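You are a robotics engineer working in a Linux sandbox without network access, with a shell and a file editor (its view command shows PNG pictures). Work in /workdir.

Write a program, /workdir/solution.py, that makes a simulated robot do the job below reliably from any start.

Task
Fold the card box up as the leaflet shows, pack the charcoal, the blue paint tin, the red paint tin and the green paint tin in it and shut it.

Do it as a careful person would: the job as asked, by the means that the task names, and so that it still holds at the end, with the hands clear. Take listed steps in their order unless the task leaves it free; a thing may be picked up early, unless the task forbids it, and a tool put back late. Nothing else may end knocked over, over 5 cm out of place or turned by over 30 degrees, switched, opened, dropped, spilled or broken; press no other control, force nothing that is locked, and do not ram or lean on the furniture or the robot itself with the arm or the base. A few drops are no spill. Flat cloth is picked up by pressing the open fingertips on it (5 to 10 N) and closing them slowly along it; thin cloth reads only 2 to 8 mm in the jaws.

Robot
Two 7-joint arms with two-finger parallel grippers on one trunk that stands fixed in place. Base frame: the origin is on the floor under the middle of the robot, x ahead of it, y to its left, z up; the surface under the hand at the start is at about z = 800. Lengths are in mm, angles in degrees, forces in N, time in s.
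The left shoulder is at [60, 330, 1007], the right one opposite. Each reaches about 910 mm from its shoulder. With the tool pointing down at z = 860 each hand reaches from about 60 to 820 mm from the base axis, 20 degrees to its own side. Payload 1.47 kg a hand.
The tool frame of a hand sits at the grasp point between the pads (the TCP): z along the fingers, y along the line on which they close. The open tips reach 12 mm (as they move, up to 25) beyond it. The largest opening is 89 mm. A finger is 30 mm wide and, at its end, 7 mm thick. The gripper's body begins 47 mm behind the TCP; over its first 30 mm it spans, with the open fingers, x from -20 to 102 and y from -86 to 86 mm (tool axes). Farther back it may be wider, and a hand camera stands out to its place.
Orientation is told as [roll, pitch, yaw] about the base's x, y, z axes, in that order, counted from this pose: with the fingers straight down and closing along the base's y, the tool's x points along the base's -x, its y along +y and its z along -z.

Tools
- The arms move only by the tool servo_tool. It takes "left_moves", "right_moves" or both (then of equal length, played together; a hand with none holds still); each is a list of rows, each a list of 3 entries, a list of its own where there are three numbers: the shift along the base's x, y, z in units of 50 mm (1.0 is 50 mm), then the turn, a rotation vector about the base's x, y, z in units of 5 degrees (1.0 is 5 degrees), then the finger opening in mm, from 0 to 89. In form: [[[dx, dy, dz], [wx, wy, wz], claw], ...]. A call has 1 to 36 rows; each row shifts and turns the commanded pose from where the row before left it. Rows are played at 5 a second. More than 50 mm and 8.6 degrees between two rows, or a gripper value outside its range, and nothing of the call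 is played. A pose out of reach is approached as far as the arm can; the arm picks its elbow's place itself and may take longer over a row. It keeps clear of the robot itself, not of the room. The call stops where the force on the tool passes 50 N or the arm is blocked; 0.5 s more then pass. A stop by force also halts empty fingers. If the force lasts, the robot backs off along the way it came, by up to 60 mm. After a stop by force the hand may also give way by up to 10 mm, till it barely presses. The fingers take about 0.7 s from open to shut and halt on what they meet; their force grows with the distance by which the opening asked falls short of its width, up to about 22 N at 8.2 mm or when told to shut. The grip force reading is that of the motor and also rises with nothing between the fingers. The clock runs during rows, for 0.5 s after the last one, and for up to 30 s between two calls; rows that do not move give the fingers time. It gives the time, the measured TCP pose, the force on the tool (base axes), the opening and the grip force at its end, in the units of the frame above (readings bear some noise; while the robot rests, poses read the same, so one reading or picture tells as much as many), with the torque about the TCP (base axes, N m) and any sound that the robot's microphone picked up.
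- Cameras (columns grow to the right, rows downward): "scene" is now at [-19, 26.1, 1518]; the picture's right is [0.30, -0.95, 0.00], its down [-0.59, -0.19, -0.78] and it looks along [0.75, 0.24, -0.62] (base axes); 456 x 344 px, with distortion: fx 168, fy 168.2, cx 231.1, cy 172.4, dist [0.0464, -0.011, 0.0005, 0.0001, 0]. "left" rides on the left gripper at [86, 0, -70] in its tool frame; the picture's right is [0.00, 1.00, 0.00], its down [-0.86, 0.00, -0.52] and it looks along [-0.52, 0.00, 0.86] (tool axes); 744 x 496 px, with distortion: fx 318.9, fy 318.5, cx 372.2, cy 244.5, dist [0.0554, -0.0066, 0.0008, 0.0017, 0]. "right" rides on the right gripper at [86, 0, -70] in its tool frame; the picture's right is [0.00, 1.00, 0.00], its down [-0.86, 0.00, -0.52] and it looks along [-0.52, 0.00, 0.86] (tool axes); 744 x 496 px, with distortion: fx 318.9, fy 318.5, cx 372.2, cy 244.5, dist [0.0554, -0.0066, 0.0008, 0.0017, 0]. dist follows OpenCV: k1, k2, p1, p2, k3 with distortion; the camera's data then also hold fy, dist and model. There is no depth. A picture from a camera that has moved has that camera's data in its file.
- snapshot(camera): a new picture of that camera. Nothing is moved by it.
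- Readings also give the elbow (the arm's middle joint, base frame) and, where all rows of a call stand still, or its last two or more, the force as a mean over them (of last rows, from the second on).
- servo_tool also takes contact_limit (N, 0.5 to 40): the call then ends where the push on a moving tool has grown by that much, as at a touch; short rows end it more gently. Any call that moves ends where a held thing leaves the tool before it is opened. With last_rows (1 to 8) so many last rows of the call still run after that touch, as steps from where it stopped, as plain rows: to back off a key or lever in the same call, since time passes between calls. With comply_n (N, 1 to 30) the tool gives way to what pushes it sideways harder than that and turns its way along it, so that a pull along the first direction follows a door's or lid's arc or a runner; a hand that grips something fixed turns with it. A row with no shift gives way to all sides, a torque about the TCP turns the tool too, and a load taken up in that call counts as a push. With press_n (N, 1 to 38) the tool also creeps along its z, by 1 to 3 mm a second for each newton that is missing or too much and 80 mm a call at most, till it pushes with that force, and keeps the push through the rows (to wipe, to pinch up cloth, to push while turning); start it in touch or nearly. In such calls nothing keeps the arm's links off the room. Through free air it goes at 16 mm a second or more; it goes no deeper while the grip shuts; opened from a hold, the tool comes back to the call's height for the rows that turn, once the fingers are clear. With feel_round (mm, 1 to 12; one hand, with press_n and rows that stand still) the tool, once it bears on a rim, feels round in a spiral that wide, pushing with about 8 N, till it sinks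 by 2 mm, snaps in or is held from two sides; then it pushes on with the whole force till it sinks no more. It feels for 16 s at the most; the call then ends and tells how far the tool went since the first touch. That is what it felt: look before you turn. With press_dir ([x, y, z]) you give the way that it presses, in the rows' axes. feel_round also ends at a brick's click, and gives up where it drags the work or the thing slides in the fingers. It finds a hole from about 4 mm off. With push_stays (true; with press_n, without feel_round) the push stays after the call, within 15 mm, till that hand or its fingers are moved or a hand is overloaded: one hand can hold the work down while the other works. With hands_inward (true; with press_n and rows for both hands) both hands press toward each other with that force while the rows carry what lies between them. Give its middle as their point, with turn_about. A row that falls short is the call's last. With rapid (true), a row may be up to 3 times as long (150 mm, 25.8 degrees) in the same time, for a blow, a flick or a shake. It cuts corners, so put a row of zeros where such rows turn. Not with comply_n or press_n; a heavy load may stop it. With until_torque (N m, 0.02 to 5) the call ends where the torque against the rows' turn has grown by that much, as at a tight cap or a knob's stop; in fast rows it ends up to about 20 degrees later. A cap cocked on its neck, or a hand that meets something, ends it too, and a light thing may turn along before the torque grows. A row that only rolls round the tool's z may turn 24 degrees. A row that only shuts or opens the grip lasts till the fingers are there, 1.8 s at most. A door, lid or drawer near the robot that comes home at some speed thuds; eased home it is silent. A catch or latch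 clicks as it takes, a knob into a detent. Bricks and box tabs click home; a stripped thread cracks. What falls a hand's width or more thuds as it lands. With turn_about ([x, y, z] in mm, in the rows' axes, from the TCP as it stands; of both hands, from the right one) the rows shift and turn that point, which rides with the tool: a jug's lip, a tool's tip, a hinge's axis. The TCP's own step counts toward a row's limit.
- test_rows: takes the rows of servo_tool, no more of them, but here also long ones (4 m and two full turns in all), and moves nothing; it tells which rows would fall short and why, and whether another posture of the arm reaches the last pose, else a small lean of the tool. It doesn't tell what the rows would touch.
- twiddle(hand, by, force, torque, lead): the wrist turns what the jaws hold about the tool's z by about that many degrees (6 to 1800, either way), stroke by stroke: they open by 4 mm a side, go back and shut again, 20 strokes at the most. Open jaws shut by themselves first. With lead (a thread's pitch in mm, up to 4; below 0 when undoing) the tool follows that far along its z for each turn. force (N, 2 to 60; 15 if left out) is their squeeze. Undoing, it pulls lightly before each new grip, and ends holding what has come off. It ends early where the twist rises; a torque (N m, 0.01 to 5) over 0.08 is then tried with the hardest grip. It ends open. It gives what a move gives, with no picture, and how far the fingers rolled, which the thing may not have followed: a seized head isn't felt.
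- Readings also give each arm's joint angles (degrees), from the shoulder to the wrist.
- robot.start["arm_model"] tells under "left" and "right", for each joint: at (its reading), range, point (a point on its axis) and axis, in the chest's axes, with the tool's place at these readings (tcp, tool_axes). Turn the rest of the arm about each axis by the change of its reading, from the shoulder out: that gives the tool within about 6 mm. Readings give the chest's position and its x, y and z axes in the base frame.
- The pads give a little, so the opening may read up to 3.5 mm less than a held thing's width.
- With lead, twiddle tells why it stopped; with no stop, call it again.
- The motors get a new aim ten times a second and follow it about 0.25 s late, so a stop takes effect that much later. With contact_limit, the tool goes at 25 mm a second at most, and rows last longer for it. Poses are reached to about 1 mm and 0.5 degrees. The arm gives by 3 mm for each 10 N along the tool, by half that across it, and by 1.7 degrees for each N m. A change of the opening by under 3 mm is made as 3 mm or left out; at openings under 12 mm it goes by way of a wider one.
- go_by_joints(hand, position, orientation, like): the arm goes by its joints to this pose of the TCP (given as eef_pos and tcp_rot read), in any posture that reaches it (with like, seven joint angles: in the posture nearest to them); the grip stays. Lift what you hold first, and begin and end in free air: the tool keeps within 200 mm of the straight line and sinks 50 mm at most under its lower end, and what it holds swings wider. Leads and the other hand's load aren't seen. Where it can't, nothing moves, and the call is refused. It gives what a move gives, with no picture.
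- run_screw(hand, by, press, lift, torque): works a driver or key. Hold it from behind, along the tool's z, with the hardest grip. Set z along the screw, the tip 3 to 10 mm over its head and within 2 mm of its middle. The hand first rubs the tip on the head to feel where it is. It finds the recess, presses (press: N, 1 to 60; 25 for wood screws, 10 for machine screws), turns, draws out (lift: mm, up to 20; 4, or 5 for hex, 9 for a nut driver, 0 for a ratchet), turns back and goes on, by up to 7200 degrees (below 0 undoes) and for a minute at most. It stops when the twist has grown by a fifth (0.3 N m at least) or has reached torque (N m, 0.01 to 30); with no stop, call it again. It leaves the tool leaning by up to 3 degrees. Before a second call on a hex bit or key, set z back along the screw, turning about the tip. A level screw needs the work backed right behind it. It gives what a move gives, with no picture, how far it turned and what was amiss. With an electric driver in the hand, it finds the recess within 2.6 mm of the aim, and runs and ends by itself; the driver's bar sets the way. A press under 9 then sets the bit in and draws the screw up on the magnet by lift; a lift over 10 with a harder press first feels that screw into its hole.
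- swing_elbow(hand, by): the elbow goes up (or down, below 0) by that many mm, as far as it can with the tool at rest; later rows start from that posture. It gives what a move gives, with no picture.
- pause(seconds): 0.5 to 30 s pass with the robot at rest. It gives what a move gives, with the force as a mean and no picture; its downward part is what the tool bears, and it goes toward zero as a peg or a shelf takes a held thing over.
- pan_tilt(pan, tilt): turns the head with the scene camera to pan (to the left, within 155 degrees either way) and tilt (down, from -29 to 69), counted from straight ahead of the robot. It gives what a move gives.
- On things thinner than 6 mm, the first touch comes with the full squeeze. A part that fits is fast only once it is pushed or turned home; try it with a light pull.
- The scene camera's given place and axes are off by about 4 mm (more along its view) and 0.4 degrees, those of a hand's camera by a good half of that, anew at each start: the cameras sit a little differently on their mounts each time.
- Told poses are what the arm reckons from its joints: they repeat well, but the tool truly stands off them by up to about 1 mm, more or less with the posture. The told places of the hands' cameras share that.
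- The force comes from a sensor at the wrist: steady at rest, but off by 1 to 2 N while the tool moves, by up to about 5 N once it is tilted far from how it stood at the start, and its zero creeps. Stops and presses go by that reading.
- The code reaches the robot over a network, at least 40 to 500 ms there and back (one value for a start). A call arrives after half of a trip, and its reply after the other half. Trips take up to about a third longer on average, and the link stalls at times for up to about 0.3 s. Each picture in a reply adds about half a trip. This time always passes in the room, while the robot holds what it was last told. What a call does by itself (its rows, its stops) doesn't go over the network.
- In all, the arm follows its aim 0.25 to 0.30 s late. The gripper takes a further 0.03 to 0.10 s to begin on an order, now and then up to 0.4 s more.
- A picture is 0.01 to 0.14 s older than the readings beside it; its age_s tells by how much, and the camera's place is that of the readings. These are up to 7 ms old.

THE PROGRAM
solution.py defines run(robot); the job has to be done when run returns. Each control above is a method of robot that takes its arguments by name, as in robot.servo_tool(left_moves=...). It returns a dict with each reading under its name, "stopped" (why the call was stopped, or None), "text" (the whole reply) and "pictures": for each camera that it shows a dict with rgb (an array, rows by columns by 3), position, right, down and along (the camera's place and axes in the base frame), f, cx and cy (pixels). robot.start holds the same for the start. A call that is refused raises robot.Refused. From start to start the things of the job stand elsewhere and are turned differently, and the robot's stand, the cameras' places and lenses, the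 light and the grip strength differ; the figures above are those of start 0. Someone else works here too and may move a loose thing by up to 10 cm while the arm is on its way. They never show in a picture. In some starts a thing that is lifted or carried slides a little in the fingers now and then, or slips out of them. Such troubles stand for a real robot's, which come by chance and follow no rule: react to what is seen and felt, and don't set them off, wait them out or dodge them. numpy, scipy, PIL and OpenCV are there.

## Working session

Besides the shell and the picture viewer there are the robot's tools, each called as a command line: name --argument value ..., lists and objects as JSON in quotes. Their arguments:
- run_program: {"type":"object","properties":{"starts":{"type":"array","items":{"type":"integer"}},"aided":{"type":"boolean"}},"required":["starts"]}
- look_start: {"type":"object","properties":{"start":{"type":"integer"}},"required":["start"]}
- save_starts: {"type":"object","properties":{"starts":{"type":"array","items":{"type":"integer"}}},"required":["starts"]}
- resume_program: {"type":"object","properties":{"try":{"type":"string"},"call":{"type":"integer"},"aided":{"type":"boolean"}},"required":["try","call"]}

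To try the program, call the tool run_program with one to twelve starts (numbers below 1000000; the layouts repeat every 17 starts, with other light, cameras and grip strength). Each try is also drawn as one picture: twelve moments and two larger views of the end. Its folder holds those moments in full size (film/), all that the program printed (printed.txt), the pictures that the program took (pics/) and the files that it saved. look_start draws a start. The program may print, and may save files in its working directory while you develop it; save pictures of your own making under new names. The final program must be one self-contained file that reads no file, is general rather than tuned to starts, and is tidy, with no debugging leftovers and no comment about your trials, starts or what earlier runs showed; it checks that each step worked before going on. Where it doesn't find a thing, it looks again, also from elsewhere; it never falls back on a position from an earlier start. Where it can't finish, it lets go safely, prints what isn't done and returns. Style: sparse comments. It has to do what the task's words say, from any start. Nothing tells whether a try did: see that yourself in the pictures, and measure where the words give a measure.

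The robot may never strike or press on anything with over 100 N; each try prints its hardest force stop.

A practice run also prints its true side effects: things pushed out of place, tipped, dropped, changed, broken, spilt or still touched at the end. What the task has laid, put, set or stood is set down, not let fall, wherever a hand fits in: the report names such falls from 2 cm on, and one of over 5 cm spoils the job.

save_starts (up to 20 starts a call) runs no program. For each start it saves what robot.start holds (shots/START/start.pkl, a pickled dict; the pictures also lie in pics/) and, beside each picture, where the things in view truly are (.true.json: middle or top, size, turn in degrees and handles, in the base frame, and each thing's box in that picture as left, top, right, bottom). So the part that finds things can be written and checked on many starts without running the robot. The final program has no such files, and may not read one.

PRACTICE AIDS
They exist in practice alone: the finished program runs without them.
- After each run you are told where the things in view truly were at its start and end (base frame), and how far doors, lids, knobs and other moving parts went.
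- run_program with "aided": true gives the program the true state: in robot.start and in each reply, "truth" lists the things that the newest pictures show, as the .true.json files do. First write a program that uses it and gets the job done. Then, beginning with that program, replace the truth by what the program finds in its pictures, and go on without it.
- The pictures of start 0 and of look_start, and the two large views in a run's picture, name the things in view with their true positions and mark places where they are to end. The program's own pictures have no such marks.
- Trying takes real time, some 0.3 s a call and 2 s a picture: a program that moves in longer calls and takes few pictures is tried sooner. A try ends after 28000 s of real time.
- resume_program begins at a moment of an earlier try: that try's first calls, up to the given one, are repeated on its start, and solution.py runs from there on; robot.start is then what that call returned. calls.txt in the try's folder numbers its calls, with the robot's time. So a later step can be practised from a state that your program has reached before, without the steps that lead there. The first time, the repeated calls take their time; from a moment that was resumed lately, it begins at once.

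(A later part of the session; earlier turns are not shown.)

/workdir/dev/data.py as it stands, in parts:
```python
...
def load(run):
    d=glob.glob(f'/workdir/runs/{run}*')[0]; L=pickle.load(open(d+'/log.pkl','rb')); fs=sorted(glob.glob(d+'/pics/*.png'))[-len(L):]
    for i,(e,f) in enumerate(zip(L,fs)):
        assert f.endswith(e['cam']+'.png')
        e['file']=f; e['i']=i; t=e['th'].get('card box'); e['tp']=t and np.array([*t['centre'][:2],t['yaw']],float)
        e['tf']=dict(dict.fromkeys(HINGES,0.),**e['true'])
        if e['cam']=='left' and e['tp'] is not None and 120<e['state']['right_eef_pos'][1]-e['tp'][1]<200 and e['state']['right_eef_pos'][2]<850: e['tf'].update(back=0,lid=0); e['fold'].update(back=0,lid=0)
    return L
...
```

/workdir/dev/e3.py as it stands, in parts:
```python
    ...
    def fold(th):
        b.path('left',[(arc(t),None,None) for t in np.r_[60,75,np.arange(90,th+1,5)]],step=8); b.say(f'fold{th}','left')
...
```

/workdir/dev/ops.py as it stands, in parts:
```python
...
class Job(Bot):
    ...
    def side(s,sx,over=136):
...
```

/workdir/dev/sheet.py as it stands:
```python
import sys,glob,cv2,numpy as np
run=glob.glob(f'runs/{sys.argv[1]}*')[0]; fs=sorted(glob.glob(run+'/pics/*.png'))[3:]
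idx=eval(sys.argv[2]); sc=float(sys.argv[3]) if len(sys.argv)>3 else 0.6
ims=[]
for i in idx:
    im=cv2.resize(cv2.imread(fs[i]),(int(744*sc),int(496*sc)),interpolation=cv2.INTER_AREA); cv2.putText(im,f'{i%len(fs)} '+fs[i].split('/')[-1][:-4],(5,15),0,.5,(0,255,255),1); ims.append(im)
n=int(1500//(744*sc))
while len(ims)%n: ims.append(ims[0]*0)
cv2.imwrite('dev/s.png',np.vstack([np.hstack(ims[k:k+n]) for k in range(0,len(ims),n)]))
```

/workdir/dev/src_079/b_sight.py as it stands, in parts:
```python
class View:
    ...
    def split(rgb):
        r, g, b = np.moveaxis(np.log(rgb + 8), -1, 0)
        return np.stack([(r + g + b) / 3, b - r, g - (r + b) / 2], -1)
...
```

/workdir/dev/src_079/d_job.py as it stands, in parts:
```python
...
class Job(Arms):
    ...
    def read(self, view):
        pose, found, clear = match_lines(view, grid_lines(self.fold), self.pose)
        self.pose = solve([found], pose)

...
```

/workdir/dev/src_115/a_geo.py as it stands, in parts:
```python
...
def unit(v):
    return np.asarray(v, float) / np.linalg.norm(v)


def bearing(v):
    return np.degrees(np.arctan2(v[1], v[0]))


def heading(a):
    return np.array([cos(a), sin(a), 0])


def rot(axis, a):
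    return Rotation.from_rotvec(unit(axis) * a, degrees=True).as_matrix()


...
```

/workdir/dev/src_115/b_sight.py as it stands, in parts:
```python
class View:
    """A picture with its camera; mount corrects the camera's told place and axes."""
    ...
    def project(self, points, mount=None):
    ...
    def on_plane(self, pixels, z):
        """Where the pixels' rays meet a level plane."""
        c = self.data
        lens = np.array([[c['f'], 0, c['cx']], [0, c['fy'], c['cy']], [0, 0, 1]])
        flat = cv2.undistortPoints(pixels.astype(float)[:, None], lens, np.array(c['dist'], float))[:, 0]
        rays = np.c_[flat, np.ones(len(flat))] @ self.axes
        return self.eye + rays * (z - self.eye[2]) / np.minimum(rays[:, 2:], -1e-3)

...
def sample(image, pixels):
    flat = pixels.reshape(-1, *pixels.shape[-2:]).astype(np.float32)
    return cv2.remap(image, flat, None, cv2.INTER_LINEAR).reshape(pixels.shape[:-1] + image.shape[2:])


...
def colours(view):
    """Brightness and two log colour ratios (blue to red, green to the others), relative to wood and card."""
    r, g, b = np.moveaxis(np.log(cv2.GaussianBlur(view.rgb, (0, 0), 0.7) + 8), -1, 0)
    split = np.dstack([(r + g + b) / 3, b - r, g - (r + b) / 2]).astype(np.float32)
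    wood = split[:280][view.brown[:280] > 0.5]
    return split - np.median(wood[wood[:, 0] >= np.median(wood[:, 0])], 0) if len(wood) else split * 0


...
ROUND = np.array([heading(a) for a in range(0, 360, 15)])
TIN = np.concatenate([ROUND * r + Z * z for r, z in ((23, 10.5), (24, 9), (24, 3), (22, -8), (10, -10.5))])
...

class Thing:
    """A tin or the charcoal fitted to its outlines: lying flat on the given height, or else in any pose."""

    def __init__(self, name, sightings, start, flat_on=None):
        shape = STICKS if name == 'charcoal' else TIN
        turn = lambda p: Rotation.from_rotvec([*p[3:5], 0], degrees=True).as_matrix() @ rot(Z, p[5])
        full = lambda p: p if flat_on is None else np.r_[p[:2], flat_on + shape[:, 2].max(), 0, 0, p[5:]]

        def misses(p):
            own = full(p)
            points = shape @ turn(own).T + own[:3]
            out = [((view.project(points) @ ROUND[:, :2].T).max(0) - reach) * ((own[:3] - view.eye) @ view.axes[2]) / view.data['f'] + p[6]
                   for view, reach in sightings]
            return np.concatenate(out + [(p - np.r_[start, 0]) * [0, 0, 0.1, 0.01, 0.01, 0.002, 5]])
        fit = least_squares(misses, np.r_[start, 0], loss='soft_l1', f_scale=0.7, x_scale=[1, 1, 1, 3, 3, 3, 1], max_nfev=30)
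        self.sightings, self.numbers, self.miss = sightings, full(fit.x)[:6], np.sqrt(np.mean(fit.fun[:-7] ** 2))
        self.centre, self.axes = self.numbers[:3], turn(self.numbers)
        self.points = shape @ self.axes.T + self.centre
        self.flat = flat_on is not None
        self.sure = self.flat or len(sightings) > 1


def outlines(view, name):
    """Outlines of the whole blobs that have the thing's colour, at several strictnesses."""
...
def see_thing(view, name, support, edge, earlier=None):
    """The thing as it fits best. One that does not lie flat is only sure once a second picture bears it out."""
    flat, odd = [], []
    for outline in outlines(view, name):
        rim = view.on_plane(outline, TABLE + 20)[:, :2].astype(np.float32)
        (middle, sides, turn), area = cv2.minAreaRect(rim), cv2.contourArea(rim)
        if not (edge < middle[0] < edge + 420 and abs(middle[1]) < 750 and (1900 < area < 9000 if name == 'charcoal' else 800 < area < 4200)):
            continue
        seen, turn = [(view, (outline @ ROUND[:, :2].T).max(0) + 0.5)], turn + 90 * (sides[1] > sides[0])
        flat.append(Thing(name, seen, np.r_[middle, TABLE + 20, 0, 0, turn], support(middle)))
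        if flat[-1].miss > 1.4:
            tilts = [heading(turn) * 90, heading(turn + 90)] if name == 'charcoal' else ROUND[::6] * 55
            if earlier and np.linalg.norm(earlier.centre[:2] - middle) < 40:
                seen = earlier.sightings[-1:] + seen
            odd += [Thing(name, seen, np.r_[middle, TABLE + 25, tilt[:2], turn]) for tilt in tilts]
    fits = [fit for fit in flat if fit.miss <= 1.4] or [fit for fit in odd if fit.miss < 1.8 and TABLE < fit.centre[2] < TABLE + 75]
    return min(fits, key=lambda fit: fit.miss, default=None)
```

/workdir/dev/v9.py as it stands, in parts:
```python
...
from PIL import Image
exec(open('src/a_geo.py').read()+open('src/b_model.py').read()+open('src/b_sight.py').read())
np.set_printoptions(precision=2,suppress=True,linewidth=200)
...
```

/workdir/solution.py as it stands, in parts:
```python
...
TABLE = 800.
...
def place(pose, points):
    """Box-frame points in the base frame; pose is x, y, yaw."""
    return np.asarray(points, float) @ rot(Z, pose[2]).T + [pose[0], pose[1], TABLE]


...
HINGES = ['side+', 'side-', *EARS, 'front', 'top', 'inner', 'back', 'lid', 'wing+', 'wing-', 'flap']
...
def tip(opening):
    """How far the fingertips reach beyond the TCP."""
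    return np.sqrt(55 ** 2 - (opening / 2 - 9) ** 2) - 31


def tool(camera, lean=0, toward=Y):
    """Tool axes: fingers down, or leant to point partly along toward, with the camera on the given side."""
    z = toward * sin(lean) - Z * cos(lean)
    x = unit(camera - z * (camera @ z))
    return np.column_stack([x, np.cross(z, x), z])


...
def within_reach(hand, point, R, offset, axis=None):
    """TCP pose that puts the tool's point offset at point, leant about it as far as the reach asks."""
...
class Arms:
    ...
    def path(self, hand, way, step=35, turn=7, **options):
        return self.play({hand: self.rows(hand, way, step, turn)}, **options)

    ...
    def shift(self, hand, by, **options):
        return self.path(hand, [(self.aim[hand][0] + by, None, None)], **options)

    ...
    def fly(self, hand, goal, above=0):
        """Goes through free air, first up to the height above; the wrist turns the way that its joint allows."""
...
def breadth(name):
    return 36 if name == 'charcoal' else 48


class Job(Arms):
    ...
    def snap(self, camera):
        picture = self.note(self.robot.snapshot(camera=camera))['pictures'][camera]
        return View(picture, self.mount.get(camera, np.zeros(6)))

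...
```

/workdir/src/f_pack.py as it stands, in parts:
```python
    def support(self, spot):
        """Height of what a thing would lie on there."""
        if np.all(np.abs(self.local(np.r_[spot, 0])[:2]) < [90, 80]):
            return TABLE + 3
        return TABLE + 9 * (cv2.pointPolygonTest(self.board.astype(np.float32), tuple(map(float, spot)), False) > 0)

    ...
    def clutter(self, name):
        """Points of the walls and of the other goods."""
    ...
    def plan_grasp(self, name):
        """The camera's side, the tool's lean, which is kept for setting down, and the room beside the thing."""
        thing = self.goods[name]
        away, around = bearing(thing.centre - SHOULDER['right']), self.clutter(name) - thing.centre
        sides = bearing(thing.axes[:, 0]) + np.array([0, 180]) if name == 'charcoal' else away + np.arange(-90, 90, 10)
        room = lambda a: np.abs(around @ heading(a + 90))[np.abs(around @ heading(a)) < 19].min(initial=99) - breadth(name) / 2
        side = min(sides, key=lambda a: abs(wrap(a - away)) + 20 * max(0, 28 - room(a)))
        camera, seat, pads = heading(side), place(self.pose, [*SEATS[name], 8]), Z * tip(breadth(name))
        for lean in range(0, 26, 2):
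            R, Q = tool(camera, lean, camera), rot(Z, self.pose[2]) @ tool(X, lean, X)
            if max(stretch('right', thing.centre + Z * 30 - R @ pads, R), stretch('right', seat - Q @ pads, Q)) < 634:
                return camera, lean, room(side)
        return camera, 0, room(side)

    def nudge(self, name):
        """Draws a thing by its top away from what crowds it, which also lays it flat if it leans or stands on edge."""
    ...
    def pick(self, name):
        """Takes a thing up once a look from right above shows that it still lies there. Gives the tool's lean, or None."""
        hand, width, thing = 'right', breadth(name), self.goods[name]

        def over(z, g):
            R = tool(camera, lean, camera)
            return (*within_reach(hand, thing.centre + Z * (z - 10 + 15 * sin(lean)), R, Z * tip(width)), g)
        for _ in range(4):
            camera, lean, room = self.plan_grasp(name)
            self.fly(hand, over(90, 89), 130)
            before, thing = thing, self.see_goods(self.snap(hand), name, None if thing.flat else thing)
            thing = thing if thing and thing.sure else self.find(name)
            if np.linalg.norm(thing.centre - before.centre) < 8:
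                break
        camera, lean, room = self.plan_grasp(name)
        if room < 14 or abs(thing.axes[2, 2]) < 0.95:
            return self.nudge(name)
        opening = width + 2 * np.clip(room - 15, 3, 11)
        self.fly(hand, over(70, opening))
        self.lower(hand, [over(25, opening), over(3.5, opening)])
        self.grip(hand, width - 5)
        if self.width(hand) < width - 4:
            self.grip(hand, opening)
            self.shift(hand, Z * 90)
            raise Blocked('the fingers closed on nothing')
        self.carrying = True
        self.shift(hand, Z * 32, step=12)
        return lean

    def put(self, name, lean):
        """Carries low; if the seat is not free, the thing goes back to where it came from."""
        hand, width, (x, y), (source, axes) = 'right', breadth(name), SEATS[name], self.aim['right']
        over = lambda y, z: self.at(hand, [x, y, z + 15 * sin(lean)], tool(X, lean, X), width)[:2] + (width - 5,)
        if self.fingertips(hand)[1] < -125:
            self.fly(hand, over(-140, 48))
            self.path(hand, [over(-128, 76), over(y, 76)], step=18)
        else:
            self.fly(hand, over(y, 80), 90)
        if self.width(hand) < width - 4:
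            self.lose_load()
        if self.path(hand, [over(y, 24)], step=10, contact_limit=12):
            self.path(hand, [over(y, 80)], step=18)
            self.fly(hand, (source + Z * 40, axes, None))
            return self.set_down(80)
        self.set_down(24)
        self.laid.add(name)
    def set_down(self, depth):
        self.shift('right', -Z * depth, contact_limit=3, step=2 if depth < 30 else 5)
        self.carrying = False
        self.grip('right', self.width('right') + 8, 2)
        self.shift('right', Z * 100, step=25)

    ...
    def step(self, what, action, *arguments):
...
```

View /workdir/runs/115_start322/film.png

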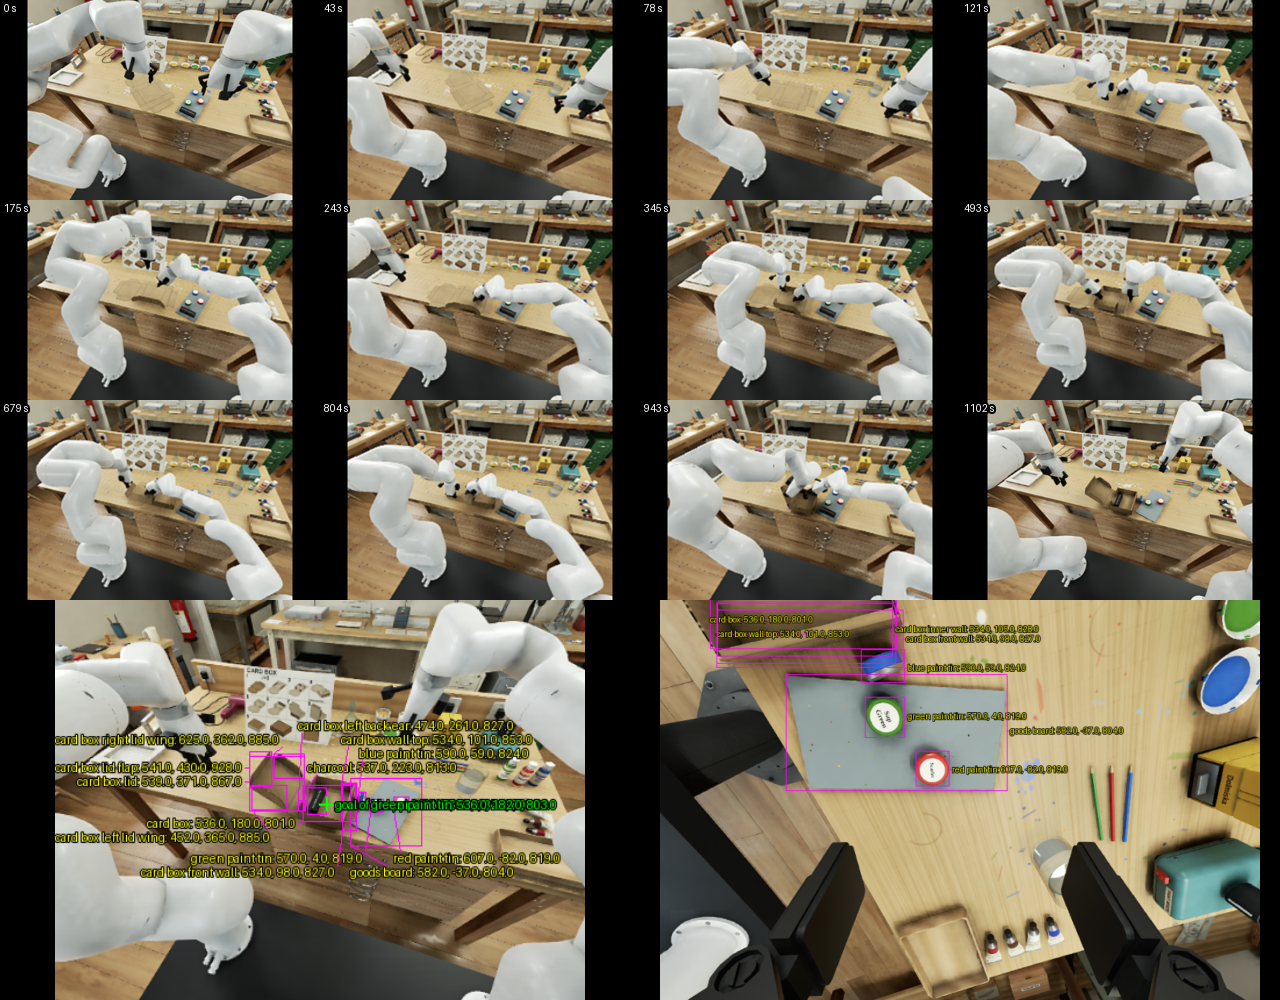

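```bash
cd /workdir; python3 dev/sheet.py 115_start322 "range(-20,-8)" 0.66; cat runs/115_start322/pics/454_right.json | head -c 600
```

```text
{"position": [756.9, -2.2, 1003.0], "right": [0.4274, -0.9041, 0.0062], "down": [-0.8198, -0.3847, 0.4241], "along": [-0.3811, -0.1864, -0.9055], "f": 318.9, "cx": 372.2, "cy": 244.5, "fy": 318.5, "dist": [0.0554, -0.0066, 0.0008, 0.0017, 0], "model": "radial", "age_s": 0.04}
```

View /workdir/dev/s.png

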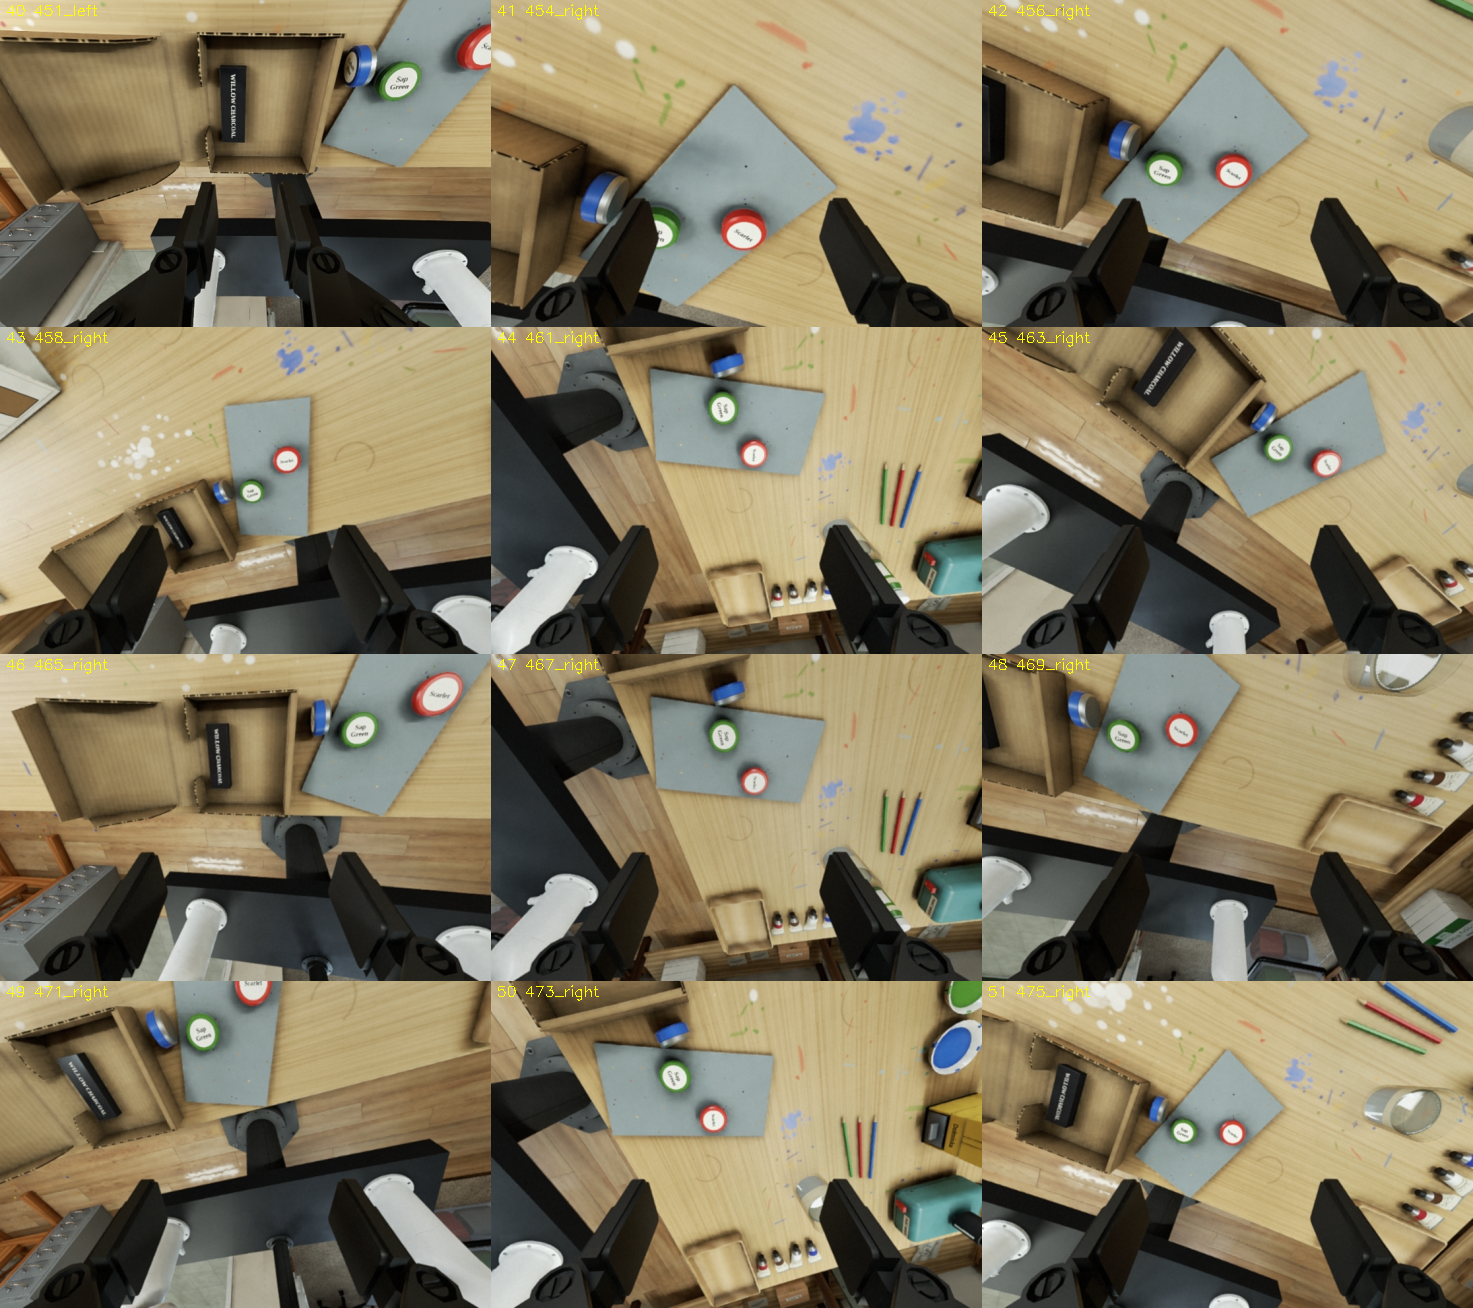

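```bash
cd /workdir; cat > dev/v12.py <<'E'
from data import *
import json
def gv(f):
    d=json.load(open(f[:-3]+'json')); d['rgb']=cv2.imread(f)[...,::-1]; return View(d)
fs=[f for f in sorted(glob.glob('/workdir/runs/115_start322/pics/*_right.png')) if int(f.split('/')[-1][:3])>=454]
if __name__=='__main__':
  tiles=[]
  for f in fs[:18]:
    v=gv(f); c=v.project(np.array([590,59,824.])); im=v.rgb[...,::-1].astype(np.uint8).copy()
    s=4; big=cv2.resize(im,None,fx=s,fy=s,interpolation=cv2.INTER_CUBIC); txt=[]
    for k,o in enumerate(outlines(v,'blue')):
        if np.linalg.norm(o.mean(0)-c)>50: continue
        rim=v.on_plane(o,820)[:,:2].astype(np.float32); txt.append(int(cv2.contourArea(rim)))
        cv2.polylines(big,[o*s+2],True,[(0,255,255),(0,255,0),(0,0,255)][len(txt)%3],1)
    t=see_thing(v,'blue',lambda s:800,420)
    print(f[-13:],txt,t and (t.numbers,t.miss))
    tiles.append(cv2.resize(cv2.getRectSubPix(big,(400,400),tuple(map(float,c*s))),(250,250),interpolation=cv2.INTER_AREA))
  cv2.imwrite('s.png',np.vstack([np.hstack(tiles[k:k+6]) for k in range(0,18,6)]))
E
cd dev; python3 v12.py
```

```text
454_right.png [905, 844, 235, 332] (array([571.8,  77.3, 807.2, 108.3,  -0.6, 175.9]), np.float64(1.6200687087630194))
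456_right.png [749, 691, 602] None
458_right.png [] None
461_right.png [713, 660, 594] None
463_right.png [681, 600, 465] None
465_right.png [696, 621, 545] None
467_right.png [716, 671, 601] None
469_right.png [619, 266, 207, 137, 154] None
471_right.png [686, 609, 497] None
473_right.png [701, 646, 581] None
475_right.png [666, 598, 447] None
477_right.png [287] None
479_right.png [718, 664, 593] None
481_right.png [677, 608, 477] None
483_right.png [697, 633, 449] None
485_right.png [707, 656, 591] None
487_right.png [611, 257, 209, 135, 154] None
489_right.png [675, 612, 514] None
```

View /workdir/dev/s.png

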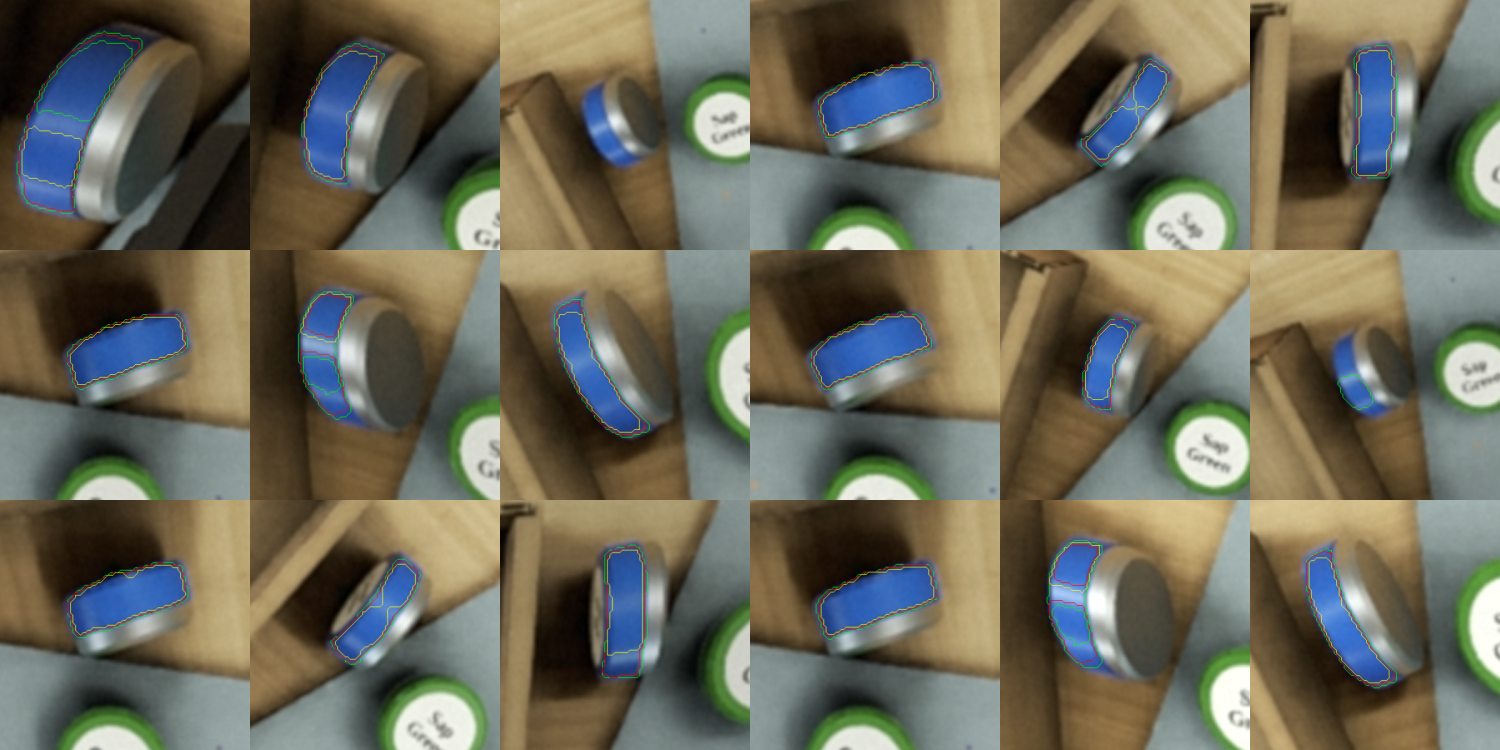

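```bash
cd /workdir; python3 - <<'E'
def rep(f,a,b):
    s=open(f).read(); assert s.count(a)==1,(f,a); open(f,'w').write(s.replace(a,b))
f='src/b_sight.py'
rep(f,'''class Thing:
''','''def lid_colour(sight):
    """Where a tilted tin shows colour to an eye in that direction: the near half of the lid's band, and the lid's face from its own side."""
    near = ROUND[1:12] @ rot(Z, bearing(sight) - 90).T * 24
    return np.concatenate([near + Z * 9.5, near - Z * 2] + [TIN[:len(ROUND)]] * int(sight[2] > 0.3))


class Thing:
''')
rep(f,'''            own = full(p)
            points = shape @ turn(own).T + own[:3]
            out = [((view.project(points) @ ROUND[:, :2].T).max(0) - reach) * ((own[:3] - view.eye) @ view.axes[2]) / view.data['f'] + p[6]
                   for view, reach in sightings]
''','''            own, out = full(p), []
            for view, reach in sightings:
                shown = lid_colour(unit(view.eye - own[:3]) @ turn(own)) if shape is TIN and flat_on is None else shape
                pixels = view.project(shown @ turn(own).T + own[:3])
                out.append(((pixels @ ROUND[:, :2].T).max(0) - reach) * ((own[:3] - view.eye) @ view.axes[2]) / view.data['f'] + p[6])
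''')
rep(f,'else 800 < area < 4200','else 500 < area < 4200')
rep(f,'else ROUND[::6] * 55','else [*ROUND[::6] * 40, heading(turn) * 90, heading(turn) * -90]')
E
cat > dev/v13.py <<'E'
from v12 import *
import time
V=[gv(f) for f in fs[:12]]+[gv('/workdir/runs/115_start322/pics/451_left.png')]
sup=lambda s:800
H=[]
for f,v in zip(fs[:12]+['451_left.png'],V):
    t0=time.time(); t=see_thing(v,'blue',sup,420); H.append(t)
    print(f[-13:],t and (t.centre,t.axes[:,2]*100,t.flat,round(t.miss,2),round(float(unit(v.eye-np.array([590,59,824]))@heading(105)),2)),round(time.time()-t0,1))
for i in (0,1,3,5,12):
  for j in (0,1,3,4,5,8,12):
    if i!=j and H[i]:
        t=see_thing(V[j],'blue',sup,420,H[i]); print(i,j,t and (t.centre,t.axes[:,2]*100,t.sure,round(t.miss,2)))
E
cd dev; python3 v13.py
```

```text
454_right.png (array([578. ,  66.6, 812.1]), array([-18.1,  98.4,   0.5]), False, np.float64(0.29), -0.41) 0.3
456_right.png (array([587.1,  64. , 816.4]), array([-17.6,  98.3,  -6. ]), False, np.float64(0.36), -0.36) 0.5
458_right.png None 0.0
461_right.png (array([591.9,  68.9, 814.7]), array([  9.8, -96.7,  23.7]), False, np.float64(0.37), 0.01) 0.5
463_right.png (array([593.6,  66.8, 814.2]), array([  7.5, -99.6,  -5.3]), False, np.float64(0.53), 0.19) 0.3
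465_right.png (array([594.5,  55.1, 802.1]), array([-9.1, 99.6,  1.7]), False, np.float64(0.37), 0.15) 0.4
467_right.png (array([591.8,  68.8, 815.8]), array([  9. , -96.7,  23.7]), False, np.float64(0.43), 0.01) 0.4
469_right.png (array([591.2,  78.8, 818.4]), array([ -5. , -97.9, -19.6]), False, np.float64(1.11), -0.5) 0.2
471_right.png (array([593.7,  58.6, 827.4]), array([ -7.6,  99. , -11.8]), False, np.float64(0.32), -0.31) 0.3
473_right.png (array([590.6,  62.2, 813.3]), array([-12.4,  96.9, -21.4]), False, np.float64(0.3), -0.08) 0.5
475_right.png (array([590.1,  63.3, 813.5]), array([-15.1,  97.4, -17. ]), False, np.float64(0.42), -0.27) 0.3
477_right.png None 0.0
451_left.png (array([594.4,  69.3, 833.1]), array([  6.4, -99.5,  -7.2]), False, np.float64(0.74), 0.38) 0.2
0 1 (array([593.1,  60.5, 827.4]), array([-18.8,  98.2,  -2. ]), True, np.float64(0.77))
0 3 (array([591.1,  70.6, 826.6]), array([ 10. , -98.9, -10.8]), True, np.float64(1.33))
0 4 (array([592.8,  69.4, 828.3]), array([  9.6, -98.9, -11.6]), True, np.float64(1.08))
0 5 (array([593.5,  67.5, 830.1]), array([ 11.9, -99. ,  -8.1]), True, np.float64(0.82))
0 8 (array([592.8,  68.1, 828.6]), array([ 10.6, -99.2,  -7.1]), True, np.float64(1.02))
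0 12 (array([596.1,  58.4, 831.9]), array([-16.7,  98.6,   0.3]), True, np.float64(1.45))
1 0 (array([593.5,  60.3, 827.7]), array([-17.5,  98.4,  -1.6]), True, np.float64(0.65))
1 3 (array([591.2,  70.6, 825. ]), array([ 10.8, -99.2,  -5.8]), True, np.float64(1.05))
1 4 (array([592.9,  69.1, 828.2]), array([  9.9, -99.4,  -5. ]), True, np.float64(0.79))
1 5 (array([594.6,  59.7, 830.4]), array([-13.9,  99. ,  -0.6]), True, np.float64(0.88))
1 8 (array([593.7,  60.9, 827.8]), array([-10.8,  99.4,   2.5]), True, np.float64(0.91))
1 12 (array([595.9,  58.5, 833.1]), array([-15.7,  98.5,  -6.9]), True, np.float64(1.07))
3 0 (array([591.2,  70.7, 826.4]), array([ 10. , -98.8, -11.4]), True, np.float64(1.29))
3 1 (array([591.2,  70.6, 824.9]), array([ 10.8, -99.2,  -5.8]), True, np.float64(1.05))
3 4 (array([592.6,  67.8, 828.9]), array([  7.8, -95.6,  28.4]), True, np.float64(0.98))
3 5 (array([593.2,  60. , 850.2]), array([ -9.7,  93.9, -33. ]), True, np.float64(1.19))
3 8 (array([593.5,  61.9, 818.6]), array([ -7.8,  97.7, -19.7]), True, np.float64(0.93))
3 12 (array([593.6,  70.9, 835.3]), array([  8.2, -99.1, -10.9]), True, np.float64(1.69))
5 0 (array([594.4,  59.9, 829.4]), array([-12.5,  99. ,   5.7]), True, np.float64(0.72))
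5 1 (array([594.8,  59.8, 830.3]), array([-13.3,  99.1,   0. ]), True, np.float64(0.91))
5 3 (array([593.2,  60. , 850.2]), array([ -9.7,  93.9, -33. ]), True, np.float64(1.19))
5 4 (array([594. ,  63.2, 801.9]), array([  9.4, -99.5,  -1.6]), True, np.float64(0.91))
5 8 (array([593.8,  58.9, 829.6]), array([-8.1, 99.6, -2.7]), True, np.float64(0.75))
5 12 (array([594.9,  58.7, 834.6]), array([-11. ,  99. ,  -9.1]), True, np.float64(1.15))
12 0 (array([594.2,  68.8, 830.4]), array([  5.5, -99. , -13.2]), True, np.float64(1.27))
12 1 (array([595.9,  58.5, 833.1]), array([-15.7,  98.5,  -6.9]), True, np.float64(1.07))
12 3 (array([593.3,  71. , 835. ]), array([  8.1, -98.9, -12.2]), True, np.float64(1.5))
12 4 (array([593.5,  69.9, 832.9]), array([  7.6, -99.2, -10.4]), True, np.float64(1.15))
12 5 (array([593.5,  66.5, 828.1]), array([  8.5, -99.6,  -4.2]), True, np.float64(0.83))
12 8 (array([594.3,  56.7, 831.1]), array([-10.7,  98.5, -13.3]), True, np.float64(0.82))
```

```bash
cd /workdir; cat dev/t1.py; echo ----; cat dev/m.py; python3 - <<'E'
import pickle
d=pickle.load(open('shots/0/start.pkl','rb'))
print([j['range'] for j in d['arm_model']['right']['joints']] if 'joints' in d['arm_model']['right'] else d['arm_model']['right'])
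E
python3 - <<'E'
def rep(f,a,b):
    s=open(f).read(); assert s.count(a)==1,(f,a); open(f,'w').write(s.replace(a,b))
f='/workdir/src/b_sight.py'
rep(f,'''        self.flat = flat_on is not None
''','''        self.flat, self.tilt = flat_on is not None, np.degrees(np.arccos(min(1, abs(self.axes[2, 2]))))
''')
open(f,'w').write(open(f).read()) if 0 else None
s=open(f).read().rstrip('\n')
s+='''


def face_colour(view, name, centre, side):
    """How much of its lid's colour a tin on its rim shows low on the face to that side."""
    _, blue, green = np.moveaxis(colours(view), -1, 0)
    points = centre + side * 10 + np.cross(side, Z) * np.arange(-9, 10, 3)[:, None, None] - Z * np.arange(0, 32, 0.5)[:, None]
    return np.median(sample({'blue': blue - 2 * green, 'red': -green, 'green': green}[name], view.project(points)).max(1))


'''
open(f,'w').write(s)
f='/workdir/src/f_pack.py'
rep(f,'''        sides = bearing(thing.axes[:, 0]) + np.array([0, 180]) if name == 'charcoal' else away + np.arange(-90, 90, 10)
        room = lambda a: np.abs(around @ heading(a + 90))[np.abs(around @ heading(a)) < 19].min(initial=99) - breadth(name) / 2
''','''        room = lambda a: np.abs(around @ heading(a + 90))[np.abs(around @ heading(a)) < 19].min(initial=99) - breadth(name) / 2
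        if name != 'charcoal' and thing.tilt > 18:
            side = bearing(thing.axes[:, 2])
            return heading(side), 0, room(side)
        sides = bearing(thing.axes[:, 0]) + np.array([0, 180]) if name == 'charcoal' else away + np.arange(-90, 90, 10)
''')
rep(f,'''        if room < 14 or abs(thing.axes[2, 2]) < 0.95:
            return self.nudge(name)
''','''        if room < 14 or (name == 'charcoal' and thing.tilt > 18):
            return self.nudge(name)
        if thing.tilt > 65:
            thing.centre[2] = self.support(thing.centre[:2]) + 24
            camera = max((-camera, camera), key=lambda side: self.lid_shows(name, side))
''')
rep(f,'''        self.shift(hand, Z * 32, step=12)
        return lean
''','''        self.shift(hand, Z * 32, step=12)
        return lean if thing.tilt <= 18 else self.lay_flat(name)

    def lid_shows(self, name, side):
        centre = self.goods[name].centre
        self.fly('right', (*within_reach('right', centre + Z * 45, tool(side), Z * tip(48)), 89), 130)
        return face_colour(self.snap('right'), name, centre, side)

    def lay_flat(self, name):
        """Tips a tin that was taken up tilted, lid up, onto a free part of the board."""
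        thing, clutter, (a, b, _, d) = self.goods[name], self.clutter(name)[:, :2], self.board
        spots = [a + (b - a) * u + (d - a) * v for u in np.linspace(0.25, 0.75, 7) for v in np.linspace(0.25, 0.75, 7)]
        spot = max(spots, key=lambda s: min(np.linalg.norm(clutter - s, axis=1).min(), 65) - 0.05 * np.linalg.norm(s - thing.centre[:2]))
        R = tool(heading(70), min(thing.tilt, 55), heading(70))
        over = lambda z: (*within_reach('right', np.r_[spot, TABLE + z], R, Z * (tip(48) - 6.5)), None)
        self.fly('right', over(100), 100)
        self.path('right', [over(45)], step=15)
        self.set_down(28)
''')
E
cat > dev/t1.py <<'E'
TRACE=('pack','nudge','lay_flat','lid_shows','find','shut','put')
def main(s):
    s.snap('scene'); s.snap('left')
    s.edge=420; s.pose=np.array([536.,180,-1]); s.fold.update(dict.fromkeys(HINGES,90.)); s.fold.update(top=83,inner=96,back=28,lid=0,flap=72)
    s.board=place([582,-37,-109],[[75,140,0],[-75,140,0],[-75,-140,0],[75,-140,0]])[:,:2]
    s.laid={'charcoal'}
    for n in ('blue','red','green'): s.step(n,s.pack,n)
    s.snap('scene')
E
sh dev/mk.sh t1
```

```text
TRACE='survey calibrate slide crack fold_side fold_ear'.split()
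def main(s):
    for st in list(s.steps())[:5]: s.step(*st)
----
TRACE='survey calibrate slide crack fold_side fold_ear raise_front roll_front draw_tray raise_back fold_wing fold_flap raise_lid nudge pack tuck_flap shut'.split()
def main(s):
    for st in s.steps(): s.step(*st)
    print(s.mount)
{'at': [-75.39, -20.81, 40.68, 121.29, 13.85, 75.2, 139.79], 'range': [[-175.0, 175.0], [-116.0, 118.0], [-175.0, 175.0], [-3.0, 181.0], [-175.0, 175.0], [-95.0, 178.0], [-175.0, 175.0]], 'point': [[60.0, -330.0, 0.0], [60.0, -330.0, 0.0], [33.8, -229.3, 273.9], [76.3, -256.7, 288.0], [355.8, -468.7, 273.4], [355.8, -468.7, 273.4], [413.8, -517.8, 176.4]], 'axis': [[0.0, 0.0, 1.0], [0.9677, 0.2522, 0.0], [-0.0896, 0.3437, 0.9348], [0.5802, 0.7809, -0.2315], [0.7383, -0.6243, -0.2552], [0.6456, 0.7636, 0.0], [0.0002, -0.0002, -1.0]], 'slides': [False, False, False, False, False, False, False], 'tcp': [413.9, -517.8, 26.6], 'tool_axes': [[-1.0, 0.0, -0.0002], [0.0, 1.0, -0.0002], [0.0002, -0.0002, -1.0]]}
```

resume_program --try "115_start322" --call 397 --aided true

```text
start 322: the program ran to its end; ended at 1198 s after 73 calls; force stops 0; side effects: none; picture: runs/116_start322/film.png
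truly, at the start (base frame, mm): card box middle [609.0, 304.0, 801.0], turned -41.0 degrees; charcoal middle [487.0, -5.0, 819.0], turned -106.0 degrees; card box inside top [610.0, 305.0, 803.0], turned -41.0 degrees; blue paint tin middle [688.0, -36.0, 819.0], turned -119.0 degrees; red paint tin middle [607.0, -82.0, 819.0], turned -104.0 degrees; green paint tin middle [570.0, 4.0, 819.0], turned -89.0 degrees; card box left front ear middle [450.0, 300.0, 801.0], turned to -0.0 degrees (shut 90.0, open 0.0); card box inner wall middle [501.0, 180.0, 801.0], turned to -0.0 degrees (shut 90.0, open 0.0); card box wall top middle [519.0, 201.0, 801.0], turned to -0.0 degrees (shut 90.0, open 0.0); card box front wall middle [538.0, 223.0, 801.0], turned to -0.0 degrees (shut 90.0, open 0.0); card box left side middle [520.0, 381.0, 801.0], turned to 0.0 degrees (shut 90.0, open 0.0); goods board middle [582.0, -37.0, 804.0], turned -109.0 degrees; card box right front ear middle [627.0, 146.0, 801.0], turned to -0.0 degrees (shut 90.0, open 0.0); card box left back ear middle [590.0, 461.0, 801.0], turned to 0.0 degrees (shut 90.0, open 0.0)
truly, at the end (base frame, mm): card box middle [536.0, 180.0, 801.0], turned -1.0 degrees; charcoal middle [537.0, 223.0, 813.0], turned 178.0 degrees; card box inside top [536.0, 182.0, 803.0], turned -1.0 degrees; blue paint tin middle [592.0, 158.0, 813.0], turned -170.0 degrees; red paint tin middle [538.0, 162.0, 813.0], turned -128.0 degrees; green paint tin middle [484.0, 161.0, 813.0], turned -122.0 degrees; card box wall top middle [534.0, 101.0, 853.0], turned to 86.4 degrees (shut 90.0, open 0.0); card box lid flap middle [541.0, 430.0, 928.0], turned to 72.2 degrees (shut 90.0, open 0.0); card box inner wall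 middle [534.0, 105.0, 828.0], turned to 92.8 degrees (shut 90.0, open 0.0); card box front wall middle [534.0, 98.0, 827.0], turned to 89.4 degrees (shut 90.0, open 0.0); card box left lid wing middle [452.0, 365.0, 885.0], turned to 89.8 degrees (shut 90.0, open 0.0); card box left side middle [444.0, 182.0, 827.0], turned to 89.4 degrees (shut 90.0, open 0.0); card box right front ear middle [596.0, 100.0, 827.0], turned to 89.6 degrees (shut 90.0, open 0.0); card box left back ear middle [474.0, 261.0, 827.0], turned to 85.9 degrees (shut 90.0, open 0.0); card box right side middle [627.0, 178.0, 827.0], turned to 89.5 degrees (shut 90.0, open 0.0); card box right back ear middle [600.0, 259.0, 827.0], turned to 86.8 degrees (shut 90.0, open 0.0)
truly, parts that move: card box left front ear turns from 90 (shut) to 0 (open) degrees: -0 at the start, -62.2 to 149.4 on the way, 89.6 at the end; card box inner wall turns from 90 (shut) to 0 (open) degrees: -0 at the start, -0.4 to 108.9 on the way, 92.8 at the end; card box wall top turns from 90 (shut) to 0 (open) degrees: -0 at the start, -0.7 to 90.1 on the way, 86.4 at the end; card box front wall turns from 90 (shut) to 0 (open) degrees: -0 at the start, -0.1 to 90.5 on the way, 89.4 at the end; card box left side turns from 90 (shut) to 0 (open) degrees: 0 at the start, 0 to 155.8 on the way, 89.4 at the end; card box right front ear turns from 90 (shut) to 0 (open) degrees: -0 at the start, -28.4 to 149.1 on the way, 89.6 at the end; card box left back ear turns from 90 (shut) to 0 (open) degrees: 0 at the start, -62.1 to 144.9 on the way, 85.9 at the end; card box back wall turns from 90 (shut) to 0 (open) degrees: -0 at the start, -0.1 to 74.7 on the way, 28 at the end
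 30 1104s pack blue FALSE [536. 180.  -1.] err [3.  4.2 0.6]
```

```bash
cd /workdir; cp dev/final_115.py solution.py; r=$(ls -d runs/116*); cat $r/trace.txt; python3 dev/sheet.py 116 "range(0,9)" 0.66; ls $r/pics | grep png | tr '\n' ' '
```

```text
      see blue (array([  57.3, -115.1,    8.7]), False, False, 0.4) [  1.3   4.9 -15.3] 90
      see blue (array([  63.4, -122.7,   44.2]), False, True, 0.9) [ 7.3 -2.8 20.2] 90
  6 1040s find blue [536. 180.  -1.] err [0. 0. 0.] flap=72 wing-=90 lid=5 wing+=95 ear-+=86 back=28 ear++=87 side-=89 top=86 ear+-=90 front=89 inner=93 ear--=90 side+=90
      see blue (array([  57.2, -120.6,   23.5]), False, True, 0.8) [ 1.1 -0.6 -0.5] 90
      see blue (array([  55.7, -108.1,   27.4]), False, True, 0.8) [-0.2 11.9  3.4] 90
      see blue (array([  56.4, -119.8,   25.6]), False, True, 0.9) [0.3 0.2 1.6] 90
      see blue (array([  56.3, -120. ,   26. ]), False, True, 0.9) [0.2 0.1 2. ] 90
 17 1072s lid_shows blue [536. 180.  -1.] err [0. 0. 0.] 
 19 1079s lid_shows blue [536. 180.  -1.] err [0. 0. 0.] 
 28 1100s lay_flat blue [536. 180.  -1.] err [0. 0. 0.] 
      see blue (array([ -29.8, -238.3,   19.5]), True, True, 0.8) [ 3.7 -0.8  0.5] 0
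 30 1104s pack blue FALSE [536. 180.  -1.] err [3.  4.2 0.6] 
blue: not right yet
      see blue (array([ -31.5, -235.9,   19.5]), True, True, 0.3) [2.  1.6 0.5] 0
 42 1132s put blue 6 [536. 180.  -1.] err [3.  4.2 0.6] 
      see blue (array([ 57.7, -24.2,  13.5]), True, True, 0.4) [4.9 1.4 0.5] 0
 44 1134s pack blue [536. 180.  -1.] err [3.3 3.9 0.6] 
      see red (array([  71.7, -264.4,   19.5]), True, True, 0.3) [2.2 1.1 0.5] 0
 56 1164s put red 0 [536. 180.  -1.] err [3.3 3.9 0.6] 
      see red (array([  1.9, -21.4,  13.5]), True, True, 0.5) [2.8 0.4 0.5] 0
 58 1166s pack red [536. 180.  -1.] err [3.  3.9 0.5] 
      see green (array([  34.6, -178.1,   19.5]), True, True, 0.3) [2.2 1.5 0.5] 0
 70 1194s put green 0 [536. 180.  -1.] err [3.  3.9 0.5] 
      see green (array([-52.9, -23.5,  13.5]), True, True, 0.7) [2.3 0.2 0.5] 0
 72 1196s pack green [536. 180.  -1.] err [3.3 4.3 0.6] 
454_scene.png 455_left.png 457_right.png 459_right.png 461_right.png 463_right.png 465_right.png 468_right.png 470_right.png 472_right.png 484_right.png 486_right.png 498_right.png 500_right.png 513_right.png 515_right.png 527_right.png 528_scene.png 
```

```bash
cd /workdir; cmp solution.py dev/final_115.py && echo same; cat > dev/v14.py <<'E'
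from v12 import *
ims=[]
for k,side in (('468',heading(-77)),('470',heading(103))):
    v=gv(f'/workdir/runs/116_start322/pics/{k}_right.png'); side=unit((v.eye-[590,59,0])*[1,1,0])
    print(k,side,[round(float(face_colour(v,'blue',np.array([590,59+d,824.]),side)),2) for d in (-10,-5,0,5,10)])
for k in ('465_right','468_right','470_right','472_right','484_right','527_right'):
    ims.append(cv2.resize(cv2.imread(f'/workdir/runs/116_start322/pics/{k}.png'),(496,330),interpolation=cv2.INTER_AREA))
cv2.imwrite('s.png',np.vstack([np.hstack(ims[:3]),np.hstack(ims[3:])]))
E
cd dev; python3 v14.py
```

```text
same
468 [-0.1  1.   0. ] [1.88, 0.77, 0.28, 0.39, 0.4]
470 [ 0.1 -1.   0. ] [0.53, 0.5, 0.2, 0.26, 0.33]
```

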